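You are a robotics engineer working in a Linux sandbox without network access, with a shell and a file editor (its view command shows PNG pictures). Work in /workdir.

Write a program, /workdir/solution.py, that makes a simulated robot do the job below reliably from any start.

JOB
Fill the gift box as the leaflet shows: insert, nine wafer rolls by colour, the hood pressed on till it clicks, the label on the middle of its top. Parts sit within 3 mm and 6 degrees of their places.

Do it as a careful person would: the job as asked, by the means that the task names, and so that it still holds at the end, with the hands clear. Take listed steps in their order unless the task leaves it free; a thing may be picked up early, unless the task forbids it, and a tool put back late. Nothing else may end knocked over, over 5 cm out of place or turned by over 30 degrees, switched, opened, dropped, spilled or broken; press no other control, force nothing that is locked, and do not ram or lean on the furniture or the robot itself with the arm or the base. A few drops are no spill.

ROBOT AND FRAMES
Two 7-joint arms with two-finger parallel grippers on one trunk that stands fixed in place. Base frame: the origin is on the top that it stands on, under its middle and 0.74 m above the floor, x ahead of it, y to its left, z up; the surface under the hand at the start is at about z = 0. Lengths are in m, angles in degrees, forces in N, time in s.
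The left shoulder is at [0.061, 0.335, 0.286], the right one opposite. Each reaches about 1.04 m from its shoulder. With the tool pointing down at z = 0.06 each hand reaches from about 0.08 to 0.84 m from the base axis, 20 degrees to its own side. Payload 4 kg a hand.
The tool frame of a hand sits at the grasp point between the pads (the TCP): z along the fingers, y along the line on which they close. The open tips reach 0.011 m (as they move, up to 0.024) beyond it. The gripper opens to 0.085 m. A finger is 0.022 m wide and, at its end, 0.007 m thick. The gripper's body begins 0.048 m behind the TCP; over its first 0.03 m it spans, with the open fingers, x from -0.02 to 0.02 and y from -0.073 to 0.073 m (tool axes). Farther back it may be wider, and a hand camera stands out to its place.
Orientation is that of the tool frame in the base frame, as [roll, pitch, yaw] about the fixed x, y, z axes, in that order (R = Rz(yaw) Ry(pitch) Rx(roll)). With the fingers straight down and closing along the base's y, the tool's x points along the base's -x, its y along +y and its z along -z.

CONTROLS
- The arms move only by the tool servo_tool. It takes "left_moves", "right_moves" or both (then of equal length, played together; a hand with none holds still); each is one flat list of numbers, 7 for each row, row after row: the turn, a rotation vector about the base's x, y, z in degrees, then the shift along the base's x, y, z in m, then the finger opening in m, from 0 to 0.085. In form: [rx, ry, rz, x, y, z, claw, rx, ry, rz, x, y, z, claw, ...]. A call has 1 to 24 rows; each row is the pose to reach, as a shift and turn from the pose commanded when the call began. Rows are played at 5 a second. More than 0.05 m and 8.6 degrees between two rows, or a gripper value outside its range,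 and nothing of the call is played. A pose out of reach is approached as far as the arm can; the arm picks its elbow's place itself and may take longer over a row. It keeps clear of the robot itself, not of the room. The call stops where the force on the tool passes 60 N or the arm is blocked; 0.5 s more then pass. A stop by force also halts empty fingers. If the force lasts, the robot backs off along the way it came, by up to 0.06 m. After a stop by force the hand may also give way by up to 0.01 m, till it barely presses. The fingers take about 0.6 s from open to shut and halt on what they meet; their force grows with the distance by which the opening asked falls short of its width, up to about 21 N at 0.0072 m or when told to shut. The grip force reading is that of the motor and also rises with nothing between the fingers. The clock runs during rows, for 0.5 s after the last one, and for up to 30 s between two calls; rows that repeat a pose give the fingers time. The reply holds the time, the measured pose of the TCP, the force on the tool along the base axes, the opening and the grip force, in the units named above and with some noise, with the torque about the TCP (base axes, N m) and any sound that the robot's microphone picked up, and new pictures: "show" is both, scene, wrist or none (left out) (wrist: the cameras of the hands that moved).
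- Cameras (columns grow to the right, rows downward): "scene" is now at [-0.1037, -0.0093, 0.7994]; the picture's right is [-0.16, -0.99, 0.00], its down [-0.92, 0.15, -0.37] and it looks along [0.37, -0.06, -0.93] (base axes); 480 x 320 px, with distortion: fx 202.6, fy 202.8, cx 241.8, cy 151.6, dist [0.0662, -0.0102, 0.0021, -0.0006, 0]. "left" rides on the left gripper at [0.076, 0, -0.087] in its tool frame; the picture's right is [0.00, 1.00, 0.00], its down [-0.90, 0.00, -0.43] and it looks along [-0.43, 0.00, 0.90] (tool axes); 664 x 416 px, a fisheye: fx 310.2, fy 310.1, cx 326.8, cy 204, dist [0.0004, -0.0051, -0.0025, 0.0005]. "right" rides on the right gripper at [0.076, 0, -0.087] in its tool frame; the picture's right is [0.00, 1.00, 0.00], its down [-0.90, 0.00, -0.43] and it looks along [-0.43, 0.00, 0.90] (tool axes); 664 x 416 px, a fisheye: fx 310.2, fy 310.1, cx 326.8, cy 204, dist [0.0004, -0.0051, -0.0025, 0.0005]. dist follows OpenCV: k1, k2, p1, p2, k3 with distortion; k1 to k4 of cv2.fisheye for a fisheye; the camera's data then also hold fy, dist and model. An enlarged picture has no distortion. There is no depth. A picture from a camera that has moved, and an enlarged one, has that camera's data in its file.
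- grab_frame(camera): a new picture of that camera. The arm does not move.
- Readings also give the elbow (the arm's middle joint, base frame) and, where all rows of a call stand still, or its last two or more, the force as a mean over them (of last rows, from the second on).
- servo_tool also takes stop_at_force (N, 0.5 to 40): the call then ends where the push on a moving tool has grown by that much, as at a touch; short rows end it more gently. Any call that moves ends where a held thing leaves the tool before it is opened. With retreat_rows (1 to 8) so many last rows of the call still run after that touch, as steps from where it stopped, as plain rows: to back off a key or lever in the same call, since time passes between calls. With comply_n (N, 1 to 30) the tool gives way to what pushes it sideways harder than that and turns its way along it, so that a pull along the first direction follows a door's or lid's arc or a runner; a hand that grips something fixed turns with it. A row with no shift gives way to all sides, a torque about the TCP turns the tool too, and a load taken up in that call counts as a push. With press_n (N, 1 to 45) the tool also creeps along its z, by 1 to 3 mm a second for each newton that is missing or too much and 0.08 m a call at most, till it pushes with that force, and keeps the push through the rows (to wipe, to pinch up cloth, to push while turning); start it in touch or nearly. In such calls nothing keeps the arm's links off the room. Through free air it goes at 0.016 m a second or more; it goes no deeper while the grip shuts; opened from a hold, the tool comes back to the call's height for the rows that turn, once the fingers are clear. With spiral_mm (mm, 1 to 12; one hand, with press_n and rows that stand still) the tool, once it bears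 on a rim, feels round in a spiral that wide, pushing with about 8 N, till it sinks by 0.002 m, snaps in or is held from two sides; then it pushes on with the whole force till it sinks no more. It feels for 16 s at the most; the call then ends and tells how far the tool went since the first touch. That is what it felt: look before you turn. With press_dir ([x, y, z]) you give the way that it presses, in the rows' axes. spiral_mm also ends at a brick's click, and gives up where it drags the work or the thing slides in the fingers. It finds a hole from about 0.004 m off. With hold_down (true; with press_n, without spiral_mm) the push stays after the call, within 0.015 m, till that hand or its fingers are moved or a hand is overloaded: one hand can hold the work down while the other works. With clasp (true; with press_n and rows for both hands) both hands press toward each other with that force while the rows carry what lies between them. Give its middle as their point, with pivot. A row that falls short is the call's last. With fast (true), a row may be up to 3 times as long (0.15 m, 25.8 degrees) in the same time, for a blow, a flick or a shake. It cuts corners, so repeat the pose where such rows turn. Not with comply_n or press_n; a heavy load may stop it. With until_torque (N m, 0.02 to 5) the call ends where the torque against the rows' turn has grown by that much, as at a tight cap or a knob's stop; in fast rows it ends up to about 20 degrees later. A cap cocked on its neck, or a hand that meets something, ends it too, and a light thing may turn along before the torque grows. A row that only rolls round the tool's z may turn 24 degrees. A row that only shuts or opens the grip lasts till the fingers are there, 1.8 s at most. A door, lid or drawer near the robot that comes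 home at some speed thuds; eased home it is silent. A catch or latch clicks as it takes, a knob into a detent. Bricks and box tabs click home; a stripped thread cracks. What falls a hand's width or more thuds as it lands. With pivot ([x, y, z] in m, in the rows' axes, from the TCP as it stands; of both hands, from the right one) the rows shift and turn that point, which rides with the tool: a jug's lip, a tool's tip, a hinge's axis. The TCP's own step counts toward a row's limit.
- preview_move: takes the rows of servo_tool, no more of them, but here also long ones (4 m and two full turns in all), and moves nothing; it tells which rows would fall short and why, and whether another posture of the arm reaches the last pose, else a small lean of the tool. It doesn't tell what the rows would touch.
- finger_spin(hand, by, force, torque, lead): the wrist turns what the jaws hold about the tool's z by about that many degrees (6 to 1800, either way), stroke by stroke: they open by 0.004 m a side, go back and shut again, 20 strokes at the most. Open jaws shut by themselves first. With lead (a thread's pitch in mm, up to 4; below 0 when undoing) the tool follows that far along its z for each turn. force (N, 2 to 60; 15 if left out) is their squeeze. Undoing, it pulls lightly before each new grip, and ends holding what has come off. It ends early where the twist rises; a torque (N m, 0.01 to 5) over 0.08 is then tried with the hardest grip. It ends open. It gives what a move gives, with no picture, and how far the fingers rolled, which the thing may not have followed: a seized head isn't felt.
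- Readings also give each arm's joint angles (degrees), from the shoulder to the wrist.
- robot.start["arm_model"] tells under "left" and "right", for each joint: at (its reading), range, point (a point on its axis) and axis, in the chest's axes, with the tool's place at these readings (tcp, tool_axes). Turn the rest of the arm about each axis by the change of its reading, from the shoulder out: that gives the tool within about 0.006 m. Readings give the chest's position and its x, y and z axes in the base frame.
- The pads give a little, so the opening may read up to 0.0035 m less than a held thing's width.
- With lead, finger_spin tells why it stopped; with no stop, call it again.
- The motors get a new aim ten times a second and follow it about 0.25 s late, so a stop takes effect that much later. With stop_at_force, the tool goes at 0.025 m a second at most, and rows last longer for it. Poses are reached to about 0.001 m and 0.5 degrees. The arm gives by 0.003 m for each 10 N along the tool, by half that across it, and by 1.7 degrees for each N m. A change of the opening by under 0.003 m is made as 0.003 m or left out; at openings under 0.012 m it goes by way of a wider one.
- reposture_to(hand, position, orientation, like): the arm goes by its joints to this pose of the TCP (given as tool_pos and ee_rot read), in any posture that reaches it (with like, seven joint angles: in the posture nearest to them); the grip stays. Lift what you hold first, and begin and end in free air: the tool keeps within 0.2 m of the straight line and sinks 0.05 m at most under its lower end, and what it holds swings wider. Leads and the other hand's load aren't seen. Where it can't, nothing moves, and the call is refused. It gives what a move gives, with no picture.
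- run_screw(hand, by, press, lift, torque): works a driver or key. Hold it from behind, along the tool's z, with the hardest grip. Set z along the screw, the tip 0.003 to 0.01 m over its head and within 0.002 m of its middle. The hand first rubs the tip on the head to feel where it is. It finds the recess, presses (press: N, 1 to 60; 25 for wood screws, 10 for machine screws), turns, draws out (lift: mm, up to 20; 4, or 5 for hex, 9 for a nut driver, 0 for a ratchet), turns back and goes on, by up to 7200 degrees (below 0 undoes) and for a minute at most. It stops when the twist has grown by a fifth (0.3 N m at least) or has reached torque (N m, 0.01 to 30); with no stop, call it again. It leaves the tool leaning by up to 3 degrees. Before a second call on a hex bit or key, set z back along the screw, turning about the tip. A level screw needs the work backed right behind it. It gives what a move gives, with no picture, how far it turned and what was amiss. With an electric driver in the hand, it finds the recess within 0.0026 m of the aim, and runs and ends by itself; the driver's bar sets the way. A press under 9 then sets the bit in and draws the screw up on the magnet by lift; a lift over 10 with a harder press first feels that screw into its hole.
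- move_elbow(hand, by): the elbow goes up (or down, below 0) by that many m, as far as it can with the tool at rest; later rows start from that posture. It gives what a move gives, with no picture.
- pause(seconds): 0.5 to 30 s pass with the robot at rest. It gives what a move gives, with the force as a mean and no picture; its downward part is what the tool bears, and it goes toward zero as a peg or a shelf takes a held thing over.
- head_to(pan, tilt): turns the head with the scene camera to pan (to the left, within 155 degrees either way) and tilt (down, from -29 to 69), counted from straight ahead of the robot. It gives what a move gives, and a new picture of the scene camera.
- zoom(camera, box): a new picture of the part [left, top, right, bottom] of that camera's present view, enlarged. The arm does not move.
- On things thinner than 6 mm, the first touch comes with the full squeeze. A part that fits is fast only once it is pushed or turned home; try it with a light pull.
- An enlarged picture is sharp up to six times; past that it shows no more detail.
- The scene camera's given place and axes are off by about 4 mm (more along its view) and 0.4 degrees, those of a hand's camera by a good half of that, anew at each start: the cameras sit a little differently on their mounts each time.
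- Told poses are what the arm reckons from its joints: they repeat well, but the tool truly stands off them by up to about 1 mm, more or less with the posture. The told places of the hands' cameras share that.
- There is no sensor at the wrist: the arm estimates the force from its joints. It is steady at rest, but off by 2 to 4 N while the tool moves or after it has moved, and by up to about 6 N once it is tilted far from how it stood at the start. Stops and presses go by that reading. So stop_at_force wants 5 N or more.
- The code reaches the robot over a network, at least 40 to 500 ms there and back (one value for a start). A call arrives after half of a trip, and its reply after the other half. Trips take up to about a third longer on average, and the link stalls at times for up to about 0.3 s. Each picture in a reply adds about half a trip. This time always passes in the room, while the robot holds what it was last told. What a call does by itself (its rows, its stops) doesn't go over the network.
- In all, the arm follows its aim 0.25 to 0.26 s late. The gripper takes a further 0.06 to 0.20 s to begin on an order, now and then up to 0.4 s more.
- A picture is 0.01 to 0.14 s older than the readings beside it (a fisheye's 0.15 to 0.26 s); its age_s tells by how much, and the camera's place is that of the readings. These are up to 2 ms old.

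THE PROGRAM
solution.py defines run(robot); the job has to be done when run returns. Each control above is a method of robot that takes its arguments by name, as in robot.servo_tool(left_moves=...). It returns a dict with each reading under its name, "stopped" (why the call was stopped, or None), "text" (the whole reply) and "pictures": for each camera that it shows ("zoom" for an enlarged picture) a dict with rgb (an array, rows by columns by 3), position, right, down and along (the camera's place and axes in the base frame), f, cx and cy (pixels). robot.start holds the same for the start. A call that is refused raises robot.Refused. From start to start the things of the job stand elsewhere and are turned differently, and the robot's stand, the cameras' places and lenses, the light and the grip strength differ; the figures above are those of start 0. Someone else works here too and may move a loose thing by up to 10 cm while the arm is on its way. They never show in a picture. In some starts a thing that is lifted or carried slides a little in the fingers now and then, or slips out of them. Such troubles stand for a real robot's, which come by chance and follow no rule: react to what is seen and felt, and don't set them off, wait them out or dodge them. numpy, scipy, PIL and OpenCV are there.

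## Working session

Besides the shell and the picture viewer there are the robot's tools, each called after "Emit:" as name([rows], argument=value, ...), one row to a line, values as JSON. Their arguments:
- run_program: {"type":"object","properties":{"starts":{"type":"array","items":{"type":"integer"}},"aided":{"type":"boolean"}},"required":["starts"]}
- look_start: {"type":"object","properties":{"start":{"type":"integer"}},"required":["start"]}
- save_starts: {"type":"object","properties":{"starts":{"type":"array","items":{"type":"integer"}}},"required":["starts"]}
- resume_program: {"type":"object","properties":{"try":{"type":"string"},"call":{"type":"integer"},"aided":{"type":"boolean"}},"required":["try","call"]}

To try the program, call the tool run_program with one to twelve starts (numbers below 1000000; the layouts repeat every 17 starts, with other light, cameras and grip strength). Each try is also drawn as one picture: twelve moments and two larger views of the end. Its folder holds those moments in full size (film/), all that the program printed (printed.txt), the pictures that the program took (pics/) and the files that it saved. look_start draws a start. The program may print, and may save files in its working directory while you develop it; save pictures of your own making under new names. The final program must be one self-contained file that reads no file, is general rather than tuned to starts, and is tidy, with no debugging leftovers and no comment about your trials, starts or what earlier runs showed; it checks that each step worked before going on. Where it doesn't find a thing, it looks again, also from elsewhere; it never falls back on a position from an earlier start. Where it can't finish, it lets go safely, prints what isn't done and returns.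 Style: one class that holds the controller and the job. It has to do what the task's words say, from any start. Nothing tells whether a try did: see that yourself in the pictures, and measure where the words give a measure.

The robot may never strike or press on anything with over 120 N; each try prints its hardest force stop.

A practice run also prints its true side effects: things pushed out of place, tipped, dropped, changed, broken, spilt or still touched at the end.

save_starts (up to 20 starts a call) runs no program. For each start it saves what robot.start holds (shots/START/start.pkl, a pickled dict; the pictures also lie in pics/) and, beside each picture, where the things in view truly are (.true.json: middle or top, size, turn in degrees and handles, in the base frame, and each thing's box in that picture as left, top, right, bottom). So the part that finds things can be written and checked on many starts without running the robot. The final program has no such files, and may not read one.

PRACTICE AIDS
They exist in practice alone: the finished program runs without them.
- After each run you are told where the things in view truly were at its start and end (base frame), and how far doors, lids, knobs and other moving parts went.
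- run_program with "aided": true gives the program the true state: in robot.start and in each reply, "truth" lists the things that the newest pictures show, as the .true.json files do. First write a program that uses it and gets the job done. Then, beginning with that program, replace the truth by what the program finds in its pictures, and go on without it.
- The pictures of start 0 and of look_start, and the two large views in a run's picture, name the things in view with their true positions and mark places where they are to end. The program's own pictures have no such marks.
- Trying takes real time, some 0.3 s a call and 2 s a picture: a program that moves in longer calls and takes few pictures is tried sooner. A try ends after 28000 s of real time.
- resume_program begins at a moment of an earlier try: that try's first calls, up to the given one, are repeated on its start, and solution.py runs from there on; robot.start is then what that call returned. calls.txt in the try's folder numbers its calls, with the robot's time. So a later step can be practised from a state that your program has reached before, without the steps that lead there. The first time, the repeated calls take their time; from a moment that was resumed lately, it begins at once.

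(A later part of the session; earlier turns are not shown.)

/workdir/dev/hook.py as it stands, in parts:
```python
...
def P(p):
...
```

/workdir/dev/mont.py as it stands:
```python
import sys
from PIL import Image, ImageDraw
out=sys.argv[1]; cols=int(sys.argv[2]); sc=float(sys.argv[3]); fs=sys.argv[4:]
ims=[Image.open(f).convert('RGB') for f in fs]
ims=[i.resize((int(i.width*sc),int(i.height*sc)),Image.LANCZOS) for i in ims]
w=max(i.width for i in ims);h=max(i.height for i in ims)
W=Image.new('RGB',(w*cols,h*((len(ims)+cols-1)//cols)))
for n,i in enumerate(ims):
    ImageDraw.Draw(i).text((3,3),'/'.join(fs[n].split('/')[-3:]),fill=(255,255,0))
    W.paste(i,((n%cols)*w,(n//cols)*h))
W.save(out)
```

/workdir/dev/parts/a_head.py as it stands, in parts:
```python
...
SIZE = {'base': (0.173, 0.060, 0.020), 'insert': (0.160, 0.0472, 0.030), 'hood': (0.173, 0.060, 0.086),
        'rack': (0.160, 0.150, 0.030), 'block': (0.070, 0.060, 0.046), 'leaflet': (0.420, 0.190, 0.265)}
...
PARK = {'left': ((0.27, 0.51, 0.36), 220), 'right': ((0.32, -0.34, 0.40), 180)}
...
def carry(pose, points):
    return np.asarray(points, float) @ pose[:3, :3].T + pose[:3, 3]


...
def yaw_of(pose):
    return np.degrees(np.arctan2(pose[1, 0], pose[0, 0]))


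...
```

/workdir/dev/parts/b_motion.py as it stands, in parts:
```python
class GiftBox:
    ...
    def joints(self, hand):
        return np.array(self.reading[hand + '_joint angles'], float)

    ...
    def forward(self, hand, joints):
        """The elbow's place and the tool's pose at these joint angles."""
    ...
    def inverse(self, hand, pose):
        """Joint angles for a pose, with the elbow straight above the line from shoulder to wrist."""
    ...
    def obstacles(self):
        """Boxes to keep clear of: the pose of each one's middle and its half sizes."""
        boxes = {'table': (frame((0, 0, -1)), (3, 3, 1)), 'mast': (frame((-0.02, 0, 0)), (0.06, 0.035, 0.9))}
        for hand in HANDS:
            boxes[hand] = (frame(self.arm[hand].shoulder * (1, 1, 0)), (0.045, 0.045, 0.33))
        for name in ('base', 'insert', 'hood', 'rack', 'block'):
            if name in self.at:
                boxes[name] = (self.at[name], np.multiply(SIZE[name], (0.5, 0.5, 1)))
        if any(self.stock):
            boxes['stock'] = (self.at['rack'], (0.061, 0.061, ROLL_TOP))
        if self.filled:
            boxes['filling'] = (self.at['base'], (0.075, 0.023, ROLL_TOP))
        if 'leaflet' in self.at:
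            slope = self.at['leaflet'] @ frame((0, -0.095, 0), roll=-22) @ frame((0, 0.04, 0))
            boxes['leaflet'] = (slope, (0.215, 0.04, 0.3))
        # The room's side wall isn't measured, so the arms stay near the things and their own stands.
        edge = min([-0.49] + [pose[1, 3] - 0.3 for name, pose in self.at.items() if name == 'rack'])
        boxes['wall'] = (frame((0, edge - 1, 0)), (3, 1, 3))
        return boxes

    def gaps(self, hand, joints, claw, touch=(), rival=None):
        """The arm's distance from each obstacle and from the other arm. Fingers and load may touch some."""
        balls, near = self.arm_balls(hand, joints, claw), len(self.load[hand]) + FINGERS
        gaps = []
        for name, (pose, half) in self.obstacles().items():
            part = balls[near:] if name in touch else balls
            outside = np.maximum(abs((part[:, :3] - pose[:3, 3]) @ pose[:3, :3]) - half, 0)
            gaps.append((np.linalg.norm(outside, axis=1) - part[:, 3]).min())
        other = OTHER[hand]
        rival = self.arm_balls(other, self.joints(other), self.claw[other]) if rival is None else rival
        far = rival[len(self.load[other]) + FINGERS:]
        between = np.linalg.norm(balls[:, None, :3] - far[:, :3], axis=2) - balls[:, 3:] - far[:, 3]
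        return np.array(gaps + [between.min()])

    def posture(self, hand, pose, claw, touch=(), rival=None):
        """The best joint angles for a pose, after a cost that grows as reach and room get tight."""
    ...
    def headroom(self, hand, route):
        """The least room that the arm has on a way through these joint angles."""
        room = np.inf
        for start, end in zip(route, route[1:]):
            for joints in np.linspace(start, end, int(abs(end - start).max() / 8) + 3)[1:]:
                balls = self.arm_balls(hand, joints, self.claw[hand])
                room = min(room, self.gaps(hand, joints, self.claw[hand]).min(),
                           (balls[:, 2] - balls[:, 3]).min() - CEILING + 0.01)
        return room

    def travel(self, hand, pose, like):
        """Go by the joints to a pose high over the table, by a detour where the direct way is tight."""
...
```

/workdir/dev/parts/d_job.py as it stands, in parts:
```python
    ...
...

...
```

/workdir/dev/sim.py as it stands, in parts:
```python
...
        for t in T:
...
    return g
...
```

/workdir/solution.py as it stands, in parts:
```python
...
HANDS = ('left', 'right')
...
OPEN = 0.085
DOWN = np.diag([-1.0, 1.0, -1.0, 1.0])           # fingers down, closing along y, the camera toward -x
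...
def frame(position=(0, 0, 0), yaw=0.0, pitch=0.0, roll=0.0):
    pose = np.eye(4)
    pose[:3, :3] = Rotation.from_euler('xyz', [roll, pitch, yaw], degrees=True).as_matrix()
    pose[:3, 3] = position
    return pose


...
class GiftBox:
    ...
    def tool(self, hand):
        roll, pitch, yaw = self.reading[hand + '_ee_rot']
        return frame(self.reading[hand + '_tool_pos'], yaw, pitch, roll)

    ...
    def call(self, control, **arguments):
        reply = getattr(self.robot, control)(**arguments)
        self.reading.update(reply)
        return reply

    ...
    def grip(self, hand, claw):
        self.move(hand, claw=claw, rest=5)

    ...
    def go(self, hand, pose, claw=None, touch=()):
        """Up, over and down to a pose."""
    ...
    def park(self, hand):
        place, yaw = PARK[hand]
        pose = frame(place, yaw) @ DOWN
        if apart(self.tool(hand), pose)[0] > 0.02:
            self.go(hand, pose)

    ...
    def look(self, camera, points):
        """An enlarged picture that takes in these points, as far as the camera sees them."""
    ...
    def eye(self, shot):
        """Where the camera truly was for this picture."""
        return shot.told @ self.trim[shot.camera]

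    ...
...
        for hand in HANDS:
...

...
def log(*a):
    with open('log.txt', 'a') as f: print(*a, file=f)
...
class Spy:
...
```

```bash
        self.at['insert'], self.at['base'] = pose, pose @ np.linalg.inv(inside)
        return True

    # ------------------------------------------------------------------ insert and hood

    def hold_on(self, name, yaw, lean, offset):
        """The tool's pose, in the part's own frame, that holds the insert or hood across its width."""
        _, width, height = SIZE[name]
        depth = {'insert': 0.0115, 'hood': 0.028}[name] - 0.011 * abs(np.sin(np.radians(lean)))
        return self.pinch(frame((offset, 0, height - depth)), yaw, lean, width)

    def seat(self, name, turn):
        return self.at['base'] @ frame((0, 0, SEAT[name]), turn)

    def plan_part(self, name):
        """Choose the hand, its hold and the way round in which the part goes onto the base."""
        claw, best = SIZE[name][1] + 0.014, (500, None)
        touch = (name, 'base', 'filling', 'insert') if name == 'hood' else (name, 'base')
        for hand in HANDS:
            other = OTHER[hand]
            place, yaw = PARK[other]
            rival = self.arm_balls(other, self.inverse(other, frame(place, yaw) @ DOWN)[0], OPEN)
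            for lean, offset, yaw in product((0, 8, -8, 15, -15, 22, 30, 38), (0, 0.012, -0.012, 0.025, -0.025), (0, 180)):
                cost = abs(lean) + 600 * abs(offset)
                if cost < best[0]:
                    hold = self.hold_on(name, yaw, lean, offset)
                    cost += self.effort(hand, self.at[name] @ hold, claw, (name,), rival)
                    for turn in (0, 180) if cost < best[0] else ():
                        total = cost + self.effort(hand, self.seat(name, turn) @ hold, claw, touch, rival)
                        if total < best[0]:
                            best = (total, (hand, hold, turn))
        if best[1] is None:
            raise RuntimeError(f'no hand can take the {name}')
        return best[1]

    def part_balls(self, name):
        length, width, height = SIZE[name]
        radius = min(width, height) / 2
        return np.concatenate([chain((radius / 2 - length / 2, y, z), (length / 2 - radius / 2, y, z), radius, 12)
                               for y in {radius - width / 2, width / 2 - radius} for z in {radius, height - radius}])

    def fetch_part(self, name):
        """Pick up the insert or hood. Returns the hand, the part's pose in its tool frame, and the turn."""
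        width = SIZE[name][1]
        for _ in range(4):
            hand, hold, turn = self.plan_part(name)
            planned = self.at[name]
            self.park(OTHER[hand])
            self.go(hand, self.aloft(hand, planned @ hold, OPEN), OPEN)
            for height in (0.05 if name == 'insert' else 0.045, None):
                if not self.measure(hand, name):
                    raise RuntimeError(f'the {name} is not where it was')
                distance, angle = apart(planned, self.at[name])
                if distance > 0.02 or angle > 10:
                    break
                if height:
                    self.glide(hand, raised(self.at[name] @ hold, height), step=0.02)
            else:
                break
        else:
            raise RuntimeError(f'the {name} does not stay in its place')
        grasp = self.at[name] @ hold
        self.glide(hand, raised(grasp, 0.04), claw=width + 0.014)
        if self.move(hand, grasp, step=0.005, stop_at_force=10):
            raise RuntimeError(f'the fingers met something on the way to the {name}')
        self.grip(hand, width - SQUEEZE[name])
        if self.reading[hand + '_finger_gap'] < self.claw[hand] + 0.0005:
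            raise RuntimeError(f'the fingers missed the {name}')
        inside = np.linalg.inv(self.tool(hand)) @ self.at.pop(name)
        self.load[hand] = moved(inside, self.part_balls(name))
        self.glide(hand, raised(self.tool(hand), 0.02), step=0.008, rest=0)
        return hand, inside, turn

    def aim_part(self, hand, name, inside, turn):
        """From beside the base, see it and the held part in one picture. Returns the part's pose in hand."""
        for _ in range(3):
            planned = self.at['base']
            views = [self.aloft(hand, self.seat(name, turn) @ frame((0, side, 0)) @ np.linalg.inv(inside), self.claw[hand])
                     for side in (0.1, -0.1)]
            self.go(hand, min(views, key=lambda view: self.effort(hand, view, self.claw[hand], rise=0)))
            held = self.tool(hand) @ inside
            shot = self.look(hand, np.r_[self.corners(name, held, 0.005), self.corners('base', planned, 0.01)])
            held, share = self.fit([shot], name, held, (0.004, 0.002, 0.003, 0.5, 3, 1))
            if share < (0.4 if name == 'hood' else 0.65):
                raise RuntimeError(f'the {name} is not in the hand as it should be')
            inside = np.linalg.inv(self.tool(hand)) @ held
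            if name == 'insert':
                self.hide(shot, moved(held, self.part_balls(name) * (1, 1, 1, 1.3)))
            if not self.measure_box(hand, shot):
                raise RuntimeError('the base is not where it was')
            if apart(planned, self.at['base'])[0] < 0.015:
                return inside
        raise RuntimeError('the base does not stay in its place')

    def release(self, hand, claw):
        self.grip(hand, claw)
        self.load[hand] = np.zeros((0, 4))

    def place_insert(self):
        hand, inside, turn = self.fetch_part('insert')
        inside = self.aim_part(hand, 'insert', inside, turn)
        seated = self.seat('insert', turn) @ np.linalg.inv(inside)
        self.glide(hand, self.aloft(hand, seated, self.claw[hand]), raised(seated, 0.024), step=0.02)
        self.glide(hand, raised(seated, 0.022))
        stopped = self.move(hand, raised(seated, 0.0008), step=0.0015, stop_at_force=7)
        self.release(hand, SIZE['insert'][1] + 0.012)
        self.glide(hand, raised(self.tool(hand), 0.09), step=0.02)
        self.grip(hand, OPEN)
        shot = self.look(hand, self.corners('base', self.at['base'], 0.02))
        self.at['insert'], share = self.fit([shot], 'insert', self.seat('insert', turn), (0.003, 0.003, 0.003, 2, 2, 2))
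        self.at['base'], share = self.fit([shot], 'base', self.at['base'], (0.003, 0.003, 0, 0, 0, 2))
        self.done.append('insert')

    # ------------------------------------------------------------------ rolls

    def plan_roll(self, colour):
        """Choose a roll of this colour, a hole for it, the hand, and the hand's poses on the roll."""
        best = (500, None)
        slot = next((slot for slot, kind in enumerate(self.stock) if kind == colour), None)
        if slot is None:
            raise RuntimeError(f'no {colour} roll is left in the rack')
        top = frame(carry(self.at['rack'], (*SLOTS[slot], ROLL_TOP)))
        holes = [index for index in FILLING[colour] if index not in self.filled]
        for hand, lean in product(('right', 'left'), (0, 8, -8, 14, 20, 25, 30)):
            cost = abs(lean) + 60 * (hand == 'left')
            if cost > best[0]:
                continue
            hold = self.pinch(frame((0.005 * np.tan(np.radians(lean)), 0, -0.014 + 0.0001 * abs(lean))), 0, lean, 0)
            picks = [(self.effort(hand, top @ frame(yaw=yaw) @ hold, 0.03, ('stock',)), yaw) for yaw in range(0, 360, 15)]
            for index, turn in product(holes, (90, -90)):
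                inward = turn * HOLES[index][1] > 0
                goal = self.hole(index) @ frame((0, 0, 0.058), turn)
                total = cost + self.effort(hand, goal @ hold, 0.02, ('filling',)) + inward * (6 + abs(lean))
                if total < best[0]:
                    wrist = self.posture(hand, goal @ hold, 0.02, ('filling',))[1][6]
                    for effort, yaw in picks:
                        if total + effort < best[0]:
                            swing = min(abs(q[6] - wrist) for q in self.inverse(hand, top @ frame(yaw=yaw) @ hold))
                            if total + effort + 0.02 * swing < best[0]:
                                best = (total + effort + 0.02 * swing, (hand, slot, yaw, hold, index, turn))
        if best[1] is None:
            raise RuntimeError(f'no hand can bring a {colour} roll to its hole')
        return best[1]

    def see_roll_top(self, hand, colour, place, reach):
        """The pose of the top of a standing roll near a place, or None."""
        shot = self.look(hand, place + np.array(list(product((-0.03, 0.03), (-0.03, 0.03), (0,)))))
        top, score = self.search([shot], colour, place, reach, [0])
        if score < 0.35:
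            return None
        top, share = self.fit([shot], 'roll top', top, (0.003, 0.003, 0, 0, 0, 0), 0.0015)
        return top if share > 0.35 else None

    def place_roll(self, colour):
        hand, slot, yaw, hold, index, turn = self.plan_roll(colour)
        self.park(OTHER[hand])
        top = frame(carry(self.at['rack'], (*SLOTS[slot], ROLL_TOP)))
        self.go(hand, raised(top @ frame(yaw=yaw) @ hold, 0.04), 0.03)
        top = self.see_roll_top(hand, colour, top[:3, 3], 0.014)
        if top is None:
            raise RuntimeError(f'the {colour} roll is not where it was')
        grasp = top @ frame(yaw=yaw) @ hold
        self.glide(hand, raised(grasp, 0.025), raised(grasp, 0.002), step=0.01)
        self.glide(hand, grasp)
        self.grip(hand, 0.012)
        if self.reading[hand + '_finger_gap'] < 0.0126:
            raise RuntimeError(f'the fingers missed the {colour} roll')
        inside = np.linalg.inv(self.tool(hand)) @ top @ frame(yaw=yaw)
        inside[1, 3] = 0
        self.stock[slot] = None
        self.load[hand] = self.roll_balls(inside)
        self.glide(hand, raised(self.tool(hand), 0.035), step=0.01, rest=0)
        self.sink_roll(hand, inside, index, turn)
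        self.release(hand, 0.021)
        self.glide(hand, raised(self.tool(hand), 0.045), step=0.015)
        self.filled.add(index)
        top = self.see_roll_top(hand, colour, raised(self.hole(index), ROLL_SHOWS)[:3, 3], 0.006)

    def sink_roll(self, hand, inside, index, turn):
        """Bring the held roll into its hole.

        A picture tells well on which line of sight the roll's foot lies but not how far along it, so the
        foot passes the hole's mouth along that line.
        """
        def tool_for(height, slant=True):
            upright = self.hole(index) @ frame((0, 0, ROLL_LENGTH), turn) @ np.linalg.inv(inside)
            sight = self.hole(index)[:3, 3] - (upright @ self.mount[hand] @ self.trim[hand])[:3, 3]
            return shifted(upright, height * sight / sight[2]) if slant else raised(upright, height)

        self.go(hand, tool_for(0.07, False), touch=('filling',))
        self.glide(hand, tool_for(0.015, False), step=0.02)
        for _ in range(4):
            held, mouth = self.tool(hand) @ inside, self.hole(index)
            shot = self.look(hand, np.r_[carry(mouth, list(product((-0.05, 0.05), (-0.03, 0.03), (0,)))),
                                         carry(held, list(product((-0.012, 0.012), (0,), (0.005,))))])
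            held, share = self.fit([shot], 'roll', held, (0.0005, 0.001, 0.002, 1, 3, 0), 0.003)
            if share < 0.4:
                raise RuntimeError('the roll is not in the hand as it should be')
            inside = np.linalg.inv(self.tool(hand)) @ held
            self.hide(shot, self.roll_balls(held))
            if not self.measure_box(hand, shot):
                raise RuntimeError('the box is not where it was')
            if apart(self.tool(hand), tool_for(0.005))[0] < 0.0015:
                break
            self.glide(hand, tool_for(0.005), step=0.006)
        if self.move(hand, tool_for(0.003), tool_for(-0.002), tool_for(-0.005, False), step=0.0015, stop_at_force=6) \
                or self.move(hand, tool_for(ROLL_SHOWS - ROLL_LENGTH + 0.003, False), step=0.003, stop_at_force=6):
            raise RuntimeError('the roll met something at its hole')

    def place_rolls(self):
        self.park('left')
        self.view_from_above('right', 'rack', 0.19)
        self.measure('right', 'rack')
        for colour, holes in FILLING.items():
            while set(holes) - self.filled:
                self.place_roll(colour)

    def place_hood(self):
        hand, inside, turn = self.fetch_part('hood')
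        inside = self.aim_part(hand, 'hood', inside, turn)
        seated = self.seat('hood', turn) @ np.linalg.inv(inside)
        self.glide(hand, self.aloft(hand, seated, self.claw[hand]), step=0.02)
        self.glide(hand, raised(seated, 0.035), step=0.01)
        self.look(hand, self.corners('base', self.at['base'], 0.02))
        self.glide(hand, raised(seated, 0.014), step=0.006)
        stopped = self.move(hand, raised(seated, 0.0005), step=0.001, stop_at_force=7)
        self.release(hand, SIZE['hood'][1] + 0.014)
        self.glide(hand, raised(self.tool(hand), 0.05), step=0.02)
        self.at['hood'] = self.seat('hood', turn)
        self.look(hand, self.corners('base', self.at['base'], 0.02))
        self.grip(hand, 0)
        top = self.pinch(self.at['hood'] @ frame((0, 0, SIZE['hood'][2])), yaw_of(self.tool(hand) @ DOWN) - yaw_of(self.at['hood']), 0, 0)
        self.glide(hand, raised(top, 0.01), step=0.01)
        self.move(hand, raised(top, -0.002), step=0.002, stop_at_force=5)
        for force in (10, 20, 30, 40):
            self.move(hand, rest=8, press_n=force)
        self.glide(hand, raised(top, 0.05), step=0.02)
        self.look(hand, self.corners('base', self.at['base'], 0.02))

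    # ------------------------------------------------------------------ the job

    def unfold(self):
        """Lift both hands and bring the elbows up."""
        for hand in HANDS:
            pose = self.tool(hand)
            out = pose[:2, 3] - self.arm[hand].shoulder[:2]
            pose[:3, 3] = *(pose[:2, 3] - out * max(0, 1 - 0.4 / np.linalg.norm(out))), 0.38
            self.move(hand, raised(self.tool(hand), max(0, 0.33 - self.tool(hand)[2, 3])), pose, rest=0)

    def run(self):
        self.unfold()
        self.survey()
        self.calibrate('left')
        self.calibrate('right')
        self.place_insert()
        self.place_rolls()
        self.place_hood()
        for hand in HANDS:
            self.park(hand)


def run(robot):
    GiftBox(robot).run()
EOF
python - <<'EOF'
p='dev/parts/a_head.py'; s=open(p).read()
s=s.replace("""OPEN = 0.085
""","""ROLL_SHOWS = 0.057                               # a seated roll stands so high above the insert
SQUEEZE = {'insert': 0.003, 'hood': 0.003}       # the opening asked lies so far under the part's width
SURE = {'base': 0.55, 'insert': 0.5, 'hood': 0.35, 'rack': 0.6, 'block': 0.55}   # least scores of a find

OPEN = 0.085
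""")
open(p,'w').write(s)
EOF
cat > dev/hook.py <<'EOF'


# ================================================================== DEV HOOKS
import pickle, traceback, os
np.set_printoptions(precision=4, suppress=True, linewidth=200)
def log(*a):
    with open('log.txt', 'a') as f: print(*a, file=f)
def P(p):
    if p is None: return 'None'
    r = Rotation.from_matrix(p[:3, :3]).as_euler('xyz', degrees=True)
    return '[%.1f %.1f %.1f|%.1f %.1f %.1f]' % (*(p[:3, 3]*1000), *r)
class Spy:
    def __init__(s, r, n=0): s.__dict__.update(r=r, n=n, pic=0, truth=None)
    def __getattr__(s, k):
        a = getattr(s.r, k)
        if k in ('start', 'Refused'): return a
        def f(**kw):
            s.n += 1
            try: rep = a(**kw)
            except s.r.Refused as e:
                log('  #%d REFUSED' % s.n, k, str(e)[:200]); raise
            if rep.get('truth'): s.truth = rep['truth']
            if k == 'zoom': s.pic = s.n; s.last_pic = rep['pictures']['zoom']
            elif k in ('servo_tool', 'reposture_to', 'pause'):
                h = kw.get('hand') or ('left' if 'left_moves' in kw else 'right')
                extra = [l[:230] for l in rep['text'].split('\n') if l.strip() and not any(w in l for w in ('time:', '_tool_pos', '_ee_rot', '_force:', '_torque', '_gap', 'angles', '_elbow', 'chest', 'head pan', 'allow a turn', '_mean', 'truth'))]
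                log('  #%d %.0fs %s %s' % (s.n, rep['time'], k[:3], h[0]), [round(v*1000, 1) for v in rep[h+'_tool_pos']], rep[h+'_ee_rot'], 'F', rep[h+'_contact_force'], 'g %.1f %.1f' % (rep[h+'_finger_gap']*1000, rep[h+'_finger_force']),
                    [int(v) for v in rep[h+'_joint angles']] if k[0] == 'r' else {a: b for a, b in kw.items() if 'moves' not in a} or '', ('STOP '+str(rep['stopped'])) if rep['stopped'] else '', extra or '')
            return rep
        return f
def overlay(g, shot, name, pose, path):
    sc = 1.5; im = cv2.resize(shot.rgb[..., ::-1], None, fx=sc, fy=sc, interpolation=cv2.INTER_CUBIC); eye = g.eye(shot)
    cs, _ = cv2.findContours(cv2.resize(shot.hidden, None, fx=sc, fy=sc).astype(np.uint8), cv2.RETR_LIST, cv2.CHAIN_APPROX_NONE); cv2.drawContours(im, cs, -1, (255, 128, 0), 1)
    for pts, tan, look in g.outline(name, carry(np.linalg.inv(pose), eye[:3, 3])):
        f, n, s, seen, clear = g.edge_points(shot, eye, carry(pose, pts), tan@pose[:3, :3].T, look, .0007)
        for uv, col in ((g.project(shot, carry(pose, pts)), (255, 0, 255)), (f[clear], (255, 255, 0))):
            for u, v in uv:
                if abs(u)+abs(v) < 5000: cv2.circle(im, (int((u+.5)*sc*16-8), int((v+.5)*sc*16-8)), 20, col, -1, cv2.LINE_AA, 4)
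    cv2.imwrite(path, im, [cv2.IMWRITE_JPEG_QUALITY, 88])
def state(g): return {k: v for k, v in g.__dict__.items() if k not in ('robot', 'reading')}
class Dev(GiftBox):
    def develop(s, camera, picture, points):
        shot = super().develop(camera, picture, points); shot.rgb = picture['rgb']; shot.n = s.robot.pic
        cv2.imwrite('z%03d.png' % shot.n, picture['rgb'][..., ::-1])
        pickle.dump(dict(camera=camera, pic={k: v for k, v in picture.items() if k != 'rgb'}, trim=s.trim, tone=s.table_tone, at=s.at, filled=s.filled, mount=s.mount,
                         reading={k: v for k, v in s.reading.items() if k not in ('pictures', 'text', 'truth', 'arm_model')}, truth=s.robot.truth), open('z%03d.pkl' % shot.n, 'wb'))
        return shot
    def search(s, shots, name, *a, **k):
        p, sc = super().search(shots, name, *a, **k); log('  z%d search %s %.2f' % (shots[0].n, name, sc), P(p)); return p, sc
    def fit(s, shots, name, pose, *a, **k):
        p, sh = super().fit(shots, name, pose, *a, **k); d = np.linalg.inv(pose)@p
        log('  z%d fit %s %.2f' % (shots[0].n, name, sh), P(p), 'd', P(d), ('trim '+P(s.trim[shots[0].camera])) if len(shots) > 1 else '')
        overlay(s, shots[0], name, p, 'f%03d_%s.jpg' % (shots[0].n, name.replace(' ', ''))); return p, sh
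def traced(name):
    def f(s, *a, **k):
        log('> %s #%d' % (name, s.robot.n), [x for x in a if isinstance(x, (str, int, float))])
        if name.startswith(('place_', 'press_')) or name in ('survey',): pickle.dump(state(s), open('s%03d_%s.pkl' % (s.robot.n, name), 'wb'))
        try: r = getattr(GiftBox, name)(s, *a, **k)
        except RuntimeError as e:
            log('! %s: %s' % (name, str(e)[:200])); raise
        if name.startswith('plan_'): log('<', name, [P(x) if getattr(x, 'shape', 0) == (4, 4) else x for x in r])
        return r
    return f
for _n in dir(GiftBox):
    if _n.startswith(('place_', 'plan_', 'fetch_', 'aim_', 'press_', 'sink_', 'recover')) or _n in ('survey', 'calibrate'): setattr(Dev, _n, traced(_n))
RESUME = None
def run(robot):
    try:
        if RESUME:
            g = Dev.__new__(Dev); g.__dict__.update(pickle.load(open(RESUME[0], 'rb'))); g.robot = Spy(robot, int(os.path.basename(RESUME[0])[1:4])); g.reading = dict(robot.start)
            exec(RESUME[1], globals(), {'g': g})
        else:
            Dev(Spy(robot)).run()
    except Exception:
        log(traceback.format_exc()); print(traceback.format_exc()[-400:])
EOF
cat > dev/build.py <<'EOF'
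import sys
s=''.join(open('dev/parts/%s.py'%n).read() for n in ('a_head','b_motion','c_vision','d_job'))
open('dev/core.py','w').write(s)
if len(sys.argv)>1:
    s+=open('dev/hook.py').read()
    if len(sys.argv)>3: s=s.replace('RESUME = None','RESUME = %r'%((sys.argv[2],open(sys.argv[3]).read() if sys.argv[3].endswith('.py') else sys.argv[3]),))
open('solution.py','w').write(s); compile(s,'solution.py','exec')
EOF
cat > dev/sim.py <<'EOF'
"""offline planner harness"""
import pickle, json, glob, time, sys
exec(open('dev/core.py').read())
np.set_printoptions(precision=3, suppress=True, linewidth=190)
NAMES={'gift box base':'base','holed insert':'insert','clear hood':'hood','roll rack':'rack','label block':'block','leaflet':'leaflet'}
class R:
    class Refused(Exception): pass
def layout(i):
    r=R(); r.start=pickle.load(open('shots/%d/start.pkl'%i,'rb')); g=GiftBox(r)
    for f in glob.glob('shots/%d/pics/*.true.json'%i):
        T=json.load(open(f)); T=T['things'] if isinstance(T,dict) else T
        for t in T:
            if t['name'] in NAMES: g.at[NAMES[t['name']]]=frame([*t['centre'][:2],0],t['yaw'])
    g.stock=['pink','pink','green','pink','chocolate','green','pink','chocolate','green']
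    return g
def setq(g,hand,q):
    T=g.forward(hand,q)[1]; g.reading[hand+'_joint angles']=list(q); g.reading[hand+'_tool_pos']=list(T[:3,3]); g.reading[hand+'_ee_rot']=list(Rotation.from_matrix(T[:3,:3]).as_euler('xyz',degrees=True))
def parked(g):
    for h in HANDS: setq(g,h,g.inverse(h,frame(PARK[h][0],PARK[h][1])@DOWN)[0])
def lean_of(hold): return round(np.degrees(np.arctan2(hold[2,0],-hold[2,2])))
EOF
cat > dev/p1.py <<'EOF'
exec(open('dev/sim.py').read())
for i in range(17):
    g=layout(i); parked(g); t0=time.time(); s='%2d '%i
    if len(g.at)<6: print(i,'missing',set(NAMES.values())-set(g.at)); continue
    try:
        hand,hold,turn=g.plan_part('insert'); q=g.posture(hand,g.at['insert']@hold,.061,('insert',)); 
        s+='ins %s lean %d off %.0f gap %.0f |'%(hand[0],lean_of(hold),(hold@frame((0,0,.0213)))[0,3]*1000,1000*g.gaps(hand,q[1],.061,('insert',)).min())
    except RuntimeError as e: s+=str(e); turn=0
    g.at['insert']=g.seat('insert',turn)
    for c in FILLING:
        for k in FILLING[c]:
            try: hand,slot,yaw,hold,index,turn=g.plan_roll(c)
            except RuntimeError as e: s+=' X'; continue
            g.stock[slot]=None; g.filled.add(index); s+=' %s%d%s'%(hand[0],lean_of(hold),'i' if turn*HOLES[index][1]>0 else '')
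    try:
        hand,hold,turn=g.plan_part('hood'); s+=' | hood %s lean %d off %.0f'%(hand[0],lean_of(hold),(hold@frame((0,0,.019)))[0,3]*1000)
    except RuntimeError as e: s+=str(e)
    print(s,'%.1fs'%(time.time()-t0))
print([g.inverse(h,frame(PARK[h][0],PARK[h][1])@DOWN) for h in HANDS])
EOF
python dev/build.py dev && python dev/p1.py
```

```text
 0 ins r lean 0 off 0 gap 21 | r-8 r0 r-8 r-14 r0 r-8 r0 r0 r0 | hood r lean 0 off 0 0.4s
 1 ins r lean 0 off 0 gap 21 | r-8 r0 r-8 r-8 r0 r0 r0 r0 r0 | hood l lean 0 off 0 0.4s
 2 no hand can take the insert r-8 r0 r-8 r-14 r0 r8 r0 r0 r0 | hood r lean 0 off 0 0.4s
 3 ins r lean 15 off -0 gap 16 | r-14 r-8 r-25i r-25i r-14 r-14 r0 r8 r8 | hood r lean 0 off 0 0.5s
 4 ins r lean 0 off 0 gap 21 | r0 r0 r8 r8 r0 r0 r0 r0 r0 | hood l lean 0 off 0 0.3s
 5 ins r lean 0 off 0 gap 21 | r0 r0 r0 r-8 r0 r0 r0 r0 r0 | hood l lean 0 off 0 0.3s
 6 ins r lean -8 off -0 gap 22 | r-20 r-8 r-25i r-25i r-14 r-14 r0 r8 r8 | hood r lean 0 off 0 0.5s
 7 ins r lean 0 off -12 gap 20 | r-14 r-8 r-25i r-25i r-14 r-14 r0 r-8 r8 | hood r lean 0 off 0 0.5s
 8 ins r lean 0 off 0 gap 21 | r-8 r0 r-8 r-14 r-8 r-8 r0 r0 r0 | hood r lean 0 off 0 0.4s
 9 ins r lean 0 off 0 gap 16 | r-8 r0 r8 r8 r0 r0 r0 r0 r0 | hood l lean 0 off 0 0.4s
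10 ins r lean 0 off 0 gap 21 | r-8 r0 r-8 r-14 r0 r8 r0 r0 r0 | hood r lean 0 off 0 0.3s
11 ins r lean 0 off 0 gap 21 | r-8 r0 r-8 r-14 r0 r8 r0 r0 r0 | hood r lean 0 off 0 0.3s
12 ins r lean 15 off 25 gap 22 | r0 r0 r0 r8 r0 r0 r0 r0 r0 | hood l lean 0 off 0 0.4s
13 no hand can take the insert r0 r0 r-8 r-20 r-8 r-8 r0 r0 r0 | hood r lean -8 off 0 0.4s
14 ins r lean 0 off 0 gap 16 | r0 r0 r0 r8 r0 r0 r0 r0 r0 | hood l lean 0 off 0 0.4s
15 ins r lean 0 off 0 gap 19 | r0 r0 r-8i r-8i r0 r0 r0 r0 r0i | hood r lean 0 off 0 0.4s
16 ins l lean 0 off 0 gap 21 | r-8 r0 r8 r8 r0 r0 r0 r0 r0 | hood l lean 0 off 0 0.4s
[[array([-40.847,  -4.896,   0.   , 101.385,  -0.004,  83.512,   0.847])], [array([-2.47 , -7.399,  0.   , 96.224,  0.005, 91.181,  2.469])]]
```

```bash
cd /workdir && sed -i 's/def lean_of(hold): return round(/def lean_of(hold): return -round(/' dev/sim.py && cat > dev/p2.py <<'EOF'
exec(open('dev/sim.py').read())
for i in range(17):
    g=layout(i); parked(g)
    rel=np.linalg.inv(g.at['insert'])@g.at['hood']
    hp=carry(rel,[(x,y,0) for x in np.linspace(-.0865,.0865,30) for y in (-.03,.03)])
    d=np.linalg.norm(np.maximum(abs(hp[:,:2])-[.08,.0236],0),axis=1).min()
    print(i,'insert',g.at['insert'][:2,3],round(yaw_of(g.at['insert'])),'hood rel',rel[:2,3],round(yaw_of(rel)),'gap %.0f'%(d*1000),'base',g.at['base'][:2,3],round(yaw_of(g.at['base'])),'block',g.at['block'][:2,3],round(yaw_of(g.at['block'])))
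    if i in (2,13):
        names=list(g.obstacles())+['arm']
        for off in (0,.025,-.025,.045,-.045):
            hold=g.hold_on('insert',0,0,off); c,q=g.posture('right',g.at['insert']@hold,.061,('insert',))
            if q is not None: print('    ',off,round(c),{n:round(v*1000) for n,v in zip(names,g.gaps('right',q,.061,('insert',))) if v<.03})
EOF
python dev/p2.py; python dev/mont.py pics/m.png 4 0.55 runs/007_start1/fing*.png; ls runs/008_start0 runs/012_start0 | head -60 | tr '\n' ' '
```

```text
0 insert [0.193 0.294] -115 hood rel [0.023 0.139] 22 gap 55 base [ 0.246 -0.003] 116 block [0.41  0.097] -104
1 insert [0.23  0.103] -94 hood rel [-0.025  0.145] 24 gap 60 base [ 0.293 -0.139] 40 block [ 0.446 -0.031] -89
2 insert [0.216 0.294] -84 hood rel [0.027 0.08 ] -9 gap 17 base [0.245 0.01 ] -46 block [0.386 0.066] -67
     0 1049 {'table': 21, 'hood': -4}
     0.025 1049 {'table': 21, 'hood': -5}
     -0.025 1049 {'table': 21, 'hood': -2}
     0.045 1049 {'table': 21, 'hood': -9}
     -0.045 1052 {'table': 21, 'hood': 0}
3 insert [0.136 0.199] -96 hood rel [-0.002  0.127] 11 gap 58 base [ 0.212 -0.076] -91 block [0.323 0.018] -74
4 insert [0.235 0.137] -52 hood rel [0.003 0.147] 140 gap 45 base [ 0.277 -0.093] 157 block [0.435 0.008] -75
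5 insert [0.194 0.294] -105 hood rel [-0.047  0.134] -123 gap 22 base [0.265 0.066] -173 block [0.408 0.154] -95
6 insert [0.14  0.191] -68 hood rel [0.014 0.144] -28 gap 54 base [ 0.229 -0.049] -75 block [0.357 0.055] -99
7 insert [0.171 0.254] 84 hood rel [-0.009 -0.116] 174 gap 54 base [ 0.215 -0.003] -112 block [ 0.352 -0.012] -94
8 insert [0.204 0.194] 99 hood rel [ 0.03  -0.138] 173 gap 74 base [0.241 0.013] 17 block [0.428 0.041] -85
9 insert [0.245 0.183] 78 hood rel [-0.018 -0.111] -177 gap 53 base [ 0.311 -0.084] -28 block [0.474 0.011] -99
10 insert [0.202 0.268] 119 hood rel [-0.095 -0.103] 159 gap 49 base [0.269 0.012] 178 block [0.412 0.032] -96
11 insert [0.213 0.228] 81 hood rel [ 0.037 -0.121] -179 gap 66 base [0.272 0.004] 122 block [0.406 0.069] -105
12 insert [0.18  0.302] -87 hood rel [0.017 0.153] 51 gap 44 base [0.241 0.054] 10 block [0.412 0.151] -103
13 insert [0.162 0.322] 79 hood rel [ 0.042 -0.113] 23 gap 38 base [0.197 0.014] 137 block [0.368 0.107] -81
14 insert [0.243 0.205] -96 hood rel [-0.056  0.108] 3 gap 53 base [0.32  0.041] -10 block [0.459 0.046] -91
15 insert [0.188 0.314] 65 hood rel [ 0.031 -0.143] -158 gap 63 base [0.237 0.052] 152 block [0.401 0.086] -91
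16 insert [0.267 0.055] 150 hood rel [-0.015 -0.164] 21 gap 81 base [ 0.287 -0.141] -175 block [0.427 0.006] -123
runs/008_start0: a_l.pkl a_l.png a_r.pkl a_r.png b_l.pkl b_l.png b_r.pkl b_r.png c_l.pkl c_l.png c_r.pkl c_r.png calls.txt d_l.pkl d_l.png d_r.pkl d_r.png e_l.pkl e_l.png e_r.pkl e_r.png film film.png log.txt pics printed.txt solution.py  runs/012_start0: a_r.pkl a_r.png b_r.pkl b_r.png c_r.pkl c_r.png calls.txt d_r.pkl d_r.png e_r.pkl e_r.png film film.png log.txt pics printed.txt solution.py 
```

```bash
cd /workdir && python dev/build.py dev && cat >> solution.py <<'EOF'
def run(robot):
    g = Dev(Spy(robot)); g.unfold()
    for h in HANDS: g.park(h)
    g.table_tone = {k: np.zeros(3, np.float32) for k in g.lens}
    L = frame((0.33, 0.15, 0.25), 90) @ DOWN      # camera toward -y ... closing along x
    L = frame((0.33, 0.15, 0.25), 270) @ DOWN
    g.go('left', L)
    M = g.mount['right']
    def cam_at(pos, target):
        z = np.subtract(target, pos); z = z/np.linalg.norm(z); x = np.cross(z, [0, 0, -1]); x /= np.linalg.norm(x)
        T = np.eye(4); T[:3, :3] = np.stack([x, np.cross(z, x), z], 1); T[:3, 3] = pos; return T @ np.linalg.inv(M)
    for k, T in enumerate((cam_at((0.33, -0.12, 0.30), (0.33, 0.15, 0.30)),)):
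        T2 = T.copy()
        log(g.posture('right', T, OPEN))
        g.go('right', T)
    pts = carry(L, [(x, y, z) for x in (-.1, .1) for y in (-.08, .08) for z in (.03, -.16)])
    for c in (0.085, 0.06, 0.047, 0.015, 0):
        g.grip('left', c); g.look('right', pts)
    g.go('left', frame((0.33, 0.15, 0.25), 180) @ DOWN); g.look('right', pts)
    g.go('right', cam_at((0.42, -0.2, 0.30), (0.06, 0.15, 0.2))); g.look('right', np.array([(0.06, 0.4, 0), (0.06, 0.4, .5), (0, -.1, .5), (0, -.1, 0)]))
EOF
```

```text
(no output)
```

Emit:
run_program(starts=[2])

```text
start 2: the program crashed; ended at 13 s after 4 calls; force stops 0; side effects: none; picture: runs/014_start2/film.png
truly, at the start (base frame, m): gift box base middle [0.245, 0.01, 0.01], turned -46.0 degrees; holed insert middle [0.216, 0.294, 0.015], turned -84.0 degrees; pink wafer roll middle [0.215, -0.168, 0.048], turned -90.0 degrees; pink wafer roll middle [0.215, -0.22, 0.048], turned -90.0 degrees; pink wafer roll middle [0.215, -0.272, 0.048], turned -90.0 degrees; pink wafer roll middle [0.265, -0.168, 0.048], turned -90.0 degrees; chocolate wafer roll middle [0.265, -0.22, 0.048], turned -90.0 degrees; chocolate wafer roll middle [0.265, -0.272, 0.048], turned -90.0 degrees; green wafer roll middle [0.315, -0.168, 0.048], turned -90.0 degrees; green wafer roll middle [0.315, -0.22, 0.048], turned -90.0 degrees; green wafer roll middle [0.315, -0.272, 0.048], turned -90.0 degrees; gift label middle [0.362, 0.056, 0.046], turned -67.0 degrees; clear hood middle [0.298, 0.275, 0.043], turned -93.0 degrees; label block middle [0.386, 0.066, 0.023], turned -67.0 degrees; leaflet middle [0.59, -0.071, 0.133], turned -90.0 degrees; roll rack middle [0.265, -0.22, 0.015], turned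 -90.0 degrees
truly, at the end (base frame, m): gift box base middle [0.245, 0.01, 0.01], turned -46.0 degrees; holed insert middle [0.216, 0.294, 0.015], turned -84.0 degrees; pink wafer roll middle [0.215, -0.168, 0.048], turned -90.0 degrees; pink wafer roll middle [0.215, -0.22, 0.048], turned -90.0 degrees; pink wafer roll middle [0.215, -0.272, 0.048], turned -90.0 degrees; pink wafer roll middle [0.265, -0.168, 0.048], turned -90.0 degrees; chocolate wafer roll middle [0.265, -0.22, 0.048], turned -90.0 degrees; chocolate wafer roll middle [0.265, -0.272, 0.048], turned -90.0 degrees; green wafer roll middle [0.315, -0.168, 0.048], turned -90.0 degrees; green wafer roll middle [0.315, -0.22, 0.048], turned -90.0 degrees; green wafer roll middle [0.315, -0.272, 0.048], turned -90.0 degrees; gift label middle [0.362, 0.056, 0.046], turned -67.0 degrees; clear hood middle [0.298, 0.275, 0.043], turned -93.0 degrees; tea towel middle [0.224, 0.569, 0.023], its own corners [[0.287, 0.671, 0.034], [0.172, 0.653, 0.001], [0.217, 0.522, 0.058], [0.321, 0.506, 0.005]], 26% lying open; roll rack middle [0.265, -0.22, 0.015], turned -90.0 degrees; leaflet middle [0.59, -0.071, 0.133], turned -90.0 degrees
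Traceback (most recent call last):
  File "solution.py", line 1102, in run
    for h in HANDS: g.park(h)
                    ~~~~~~^^^
  File "solution.py", line 395, in park
    self.go(hand, pose)
    ~~~~~~~^^^^^^^^^^^^
  File "solution.py", line 388, in go
    self.travel(hand, self.aloft(hand, pose, claw), joints)
    ~~~~~~~~~~~^^^^^^^^^^^^^^^^^^^^^^^^^^^^^^^^^^^^^^^^^^^^
  File "solution.py", line 375, in travel
    raise RuntimeError(f'the {hand} arm has no free way')
RuntimeError: the right arm has no free way
```

```bash
cd /workdir && python - <<'EOF'
p='dev/parts/b_motion.py'; s=open(p).read()
s=s.replace('''        """Boxes to keep clear of: the pose of each one's middle and its half sizes."""
        boxes = {'table': (frame((0, 0, -1)), (3, 3, 1)), 'mast': (frame((-0.02, 0, 0)), (0.06, 0.035, 0.9))}
        for hand in HANDS:
            boxes[hand] = (frame(self.arm[hand].shoulder * (1, 1, 0)), (0.045, 0.045, 0.33))
''','''        """Boxes to keep clear of: the pose of each one's middle, and its half sizes."""
        boxes = {'table': (frame((0, 0, -1)), (3, 3, 1)), 'mast': (frame((-0.02, 0, 0)), (0.06, 0.035, 0.9))}
        for hand, yaw in product(HANDS, (0, 45, 90, 135)):
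            boxes[hand, yaw] = (frame(self.arm[hand].shoulder * (1, 1, 0), yaw), (0.047, 0.0195, 0.33))
''')
s=s.replace('''            boxes['leaflet'] = (slope, (0.215, 0.04, 0.3))
''','''            boxes['leaflet'] = (slope, (0.215, 0.04, 0.3))
        else:
            boxes['leaflet'] = (frame((0.9, 0, 0)), (0.5, 1, SIZE['leaflet'][2]))
''')
s=s.replace('''            outside = np.maximum(abs((part[:, :3] - pose[:3, 3]) @ pose[:3, :3]) - half, 0)
            gaps.append((np.linalg.norm(outside, axis=1) - part[:, 3]).min())
''','''            beyond = abs((part[:, :3] - pose[:3, 3]) @ pose[:3, :3]) - half
            distance = np.linalg.norm(np.maximum(beyond, 0), axis=1) + np.minimum(beyond.max(1), 0)
            gaps.append((distance - part[:, 3]).min())
''')
s=s.replace('''        """The least room that the arm has on a way through these joint angles."""
        room = np.inf
''','''        """The least room on a way through these joint angles; what is near at its start may stay so."""
        room, grace = np.inf, np.maximum(0.02 - self.gaps(hand, route[0], self.claw[hand]), 0)
''')
s=s.replace("room = min(room, self.gaps(hand, joints, self.claw[hand]).min(),","room = min(room, (self.gaps(hand, joints, self.claw[hand]) + grace).min(),")
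open(p,'w').write(s)
EOF
python dev/build.py dev && cat > dev/p3.py <<'EOF'
exec(open('dev/sim.py').read())
for i in range(17):
    g=layout(i); at=g.at; g.at={}; g.stock=[]; s='%2d'%i
    for h in HANDS:
        legs=[]
        def swing(hand,pose,joints,splits=2):
            qs=np.linspace(g.joints(hand),joints,20); P=np.array([g.forward(hand,q)[1][:3,3] for q in qs]); E=np.array([g.forward(hand,q)[0] for q in qs])
            legs.append('z>%.2f x<%.2f y %.2f..%.2f elb %.2f>%.2f'%(P[:,2].min(),P[:,0].max(),P[:,1].min(),P[:,1].max(),E[0,1],E[:,1].min())); setq(g,hand,joints)
        g.swing=swing; T=frame(PARK[h][0],PARK[h][1])@DOWN
        try: g.travel(h,T,g.inverse(h,T)[0])
        except RuntimeError as e: legs.append(str(e))
        s+=' | '+' ; '.join(legs)
    print(s)
EOF
python dev/p3.py
```

```text
 0 | z>0.29 x<0.46 y 0.10..0.51 elb 0.30>0.30 | z>0.24 x<0.49 y -0.40..-0.34 elb -0.24>-0.34
 1 | z>0.27 x<0.38 y -0.03..-0.03 elb 0.21>0.21 ; z>0.32 x<0.45 y -0.03..0.51 elb 0.21>0.21 ; z>0.36 x<0.27 y 0.51..0.51 elb 0.31>0.31 | z>0.30 x<0.45 y -0.49..-0.34 elb -0.32>-0.34
 2 | z>0.26 x<0.47 y 0.09..0.51 elb 0.29>0.29 | z>0.34 x<0.38 y -0.29..-0.27 elb -0.51>-0.51 ; z>0.39 x<0.38 y -0.34..-0.27 elb -0.33>-0.34 ; z>0.40 x<0.32 y -0.34..-0.34 elb -0.33>-0.33
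 3 | z>0.27 x<0.38 y -0.00..-0.00 elb 0.24>0.23 ; z>0.32 x<0.44 y -0.00..0.51 elb 0.23>0.23 ; z>0.36 x<0.27 y 0.51..0.51 elb 0.31>0.31 | z>0.35 x<0.41 y -0.55..-0.34 elb -0.36>-0.36
 4 | z>0.26 x<0.38 y -0.03..-0.03 elb 0.20>0.20 ; z>0.31 x<0.45 y -0.03..0.51 elb 0.21>0.21 ; z>0.36 x<0.27 y 0.51..0.51 elb 0.31>0.31 | z>0.29 x<0.44 y -0.49..-0.34 elb -0.32>-0.34
 5 | z>0.28 x<0.47 y 0.28..0.54 elb 0.47>0.33 ; z>0.36 x<0.33 y 0.51..0.54 elb 0.33>0.31 | z>0.33 x<0.44 y -0.34..-0.14 elb -0.34>-0.34
 6 | z>0.35 x<0.56 y 0.02..0.51 elb 0.20>0.20 | z>0.30 x<0.47 y -0.48..-0.34 elb -0.29>-0.34
 7 | z>0.34 x<0.44 y -0.01..0.51 elb 0.22>0.22 | z>0.27 x<0.48 y -0.54..-0.34 elb -0.34>-0.34
 8 | z>0.26 x<0.48 y 0.04..0.51 elb 0.25>0.25 | the right arm has no free way
 9 | z>0.34 x<0.56 y -0.01..0.51 elb 0.20>0.20 | z>0.34 x<0.39 y -0.40..-0.34 elb -0.58>-0.58
10 | z>0.31 x<0.46 y 0.11..0.51 elb 0.31>0.31 | z>0.25 x<0.48 y -0.40..-0.25 elb -0.25>-0.34 ; z>0.40 x<0.39 y -0.34..-0.25 elb -0.34>-0.34
11 | z>0.33 x<0.54 y 0.08..0.51 elb 0.28>0.28 | z>0.32 x<0.52 y -0.38..-0.24 elb -0.23>-0.34 ; z>0.40 x<0.39 y -0.34..-0.24 elb -0.34>-0.34
12 | z>0.34 x<0.41 y 0.20..0.51 elb 0.34>0.31 | z>0.24 x<0.52 y -0.34..-0.16 elb -0.36>-0.36
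13 | z>0.30 x<0.44 y 0.16..0.51 elb 0.34>0.31 | z>0.25 x<0.45 y -0.34..-0.30 elb -0.43>-0.43
14 | z>0.29 x<0.45 y 0.13..0.51 elb 0.34>0.31 | z>0.29 x<0.48 y -0.34..-0.25 elb -0.47>-0.47
15 | z>0.29 x<0.43 y 0.16..0.51 elb 0.35>0.31 | z>0.32 x<0.42 y -0.34..-0.19 elb -0.39>-0.39
16 | z>0.34 x<0.58 y -0.05..0.51 elb 0.16>0.16 | z>0.26 x<0.43 y -0.62..-0.34 elb -0.38>-0.38
```

```bash
cd /workdir && python - <<'EOF'
p='dev/parts/d_job.py'; s=open(p).read()
s=s.replace("""self.tool(hand)[2, 3])), pose, rest=0)
""","""self.tool(hand)[2, 3])), pose, rest=0)
            if abs(self.joints(hand)[2]) > 20:
                self.call('move_elbow', hand=hand, by=0.25)
""")
open(p,'w').write(s)
p='dev/hook.py'; s=open(p).read()
s=s.replace("('servo_tool', 'reposture_to', 'pause')","('servo_tool', 'reposture_to', 'pause', 'move_elbow')").replace("if k[0] == 'r' else","if k[0] in 'rm' else")
open(p,'w').write(s)
EOF
python dev/build.py dev && cat >> solution.py <<'EOF'
def run(robot):
    g = Dev(Spy(robot)); g.unfold()
    for h in HANDS: g.park(h)
    if robot.start['right_joint angles'][0] > -100: return
    g.at['leaflet'] = frame((0.62, 0, 0), -90)
    g.table_tone = {k: np.zeros(3, np.float32) for k in g.lens}
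    L = frame((0.30, 0.15, 0.25), 270) @ DOWN
    g.go('left', L)
    M = g.mount['right']
    def cam_at(pos, target):
        z = np.subtract(target, pos); z = z/np.linalg.norm(z); x = np.cross(z, [0, 0, -1]); x /= np.linalg.norm(x)
        T = np.eye(4); T[:3, :3] = np.stack([x, np.cross(z, x), z], 1); T[:3, 3] = pos; return T @ np.linalg.inv(M)
    T = cam_at((0.30, -0.15, 0.30), (0.30, 0.15, 0.30))
    log(g.posture('right', T, OPEN))
    g.go('right', T)
    pts = carry(L, [(x, y, z) for x in (-.03, .03) for y in (-.08, .08) for z in (.03, -.16)])
    for c in (0.085, 0.06, 0.047, 0.015, 0):
        g.grip('left', c); g.look('right', pts)
    g.go('left', frame((0.30, 0.15, 0.25), 180) @ DOWN); g.look('right', np.r_[pts, [[.42, .15, .3]]])
    g.look('right', np.array([(0.06, 0.4, 0), (0.06, 0.4, .5), (0, -.1, .5), (0, -.1, 0)]))
EOF
```

```text
(no output)
```

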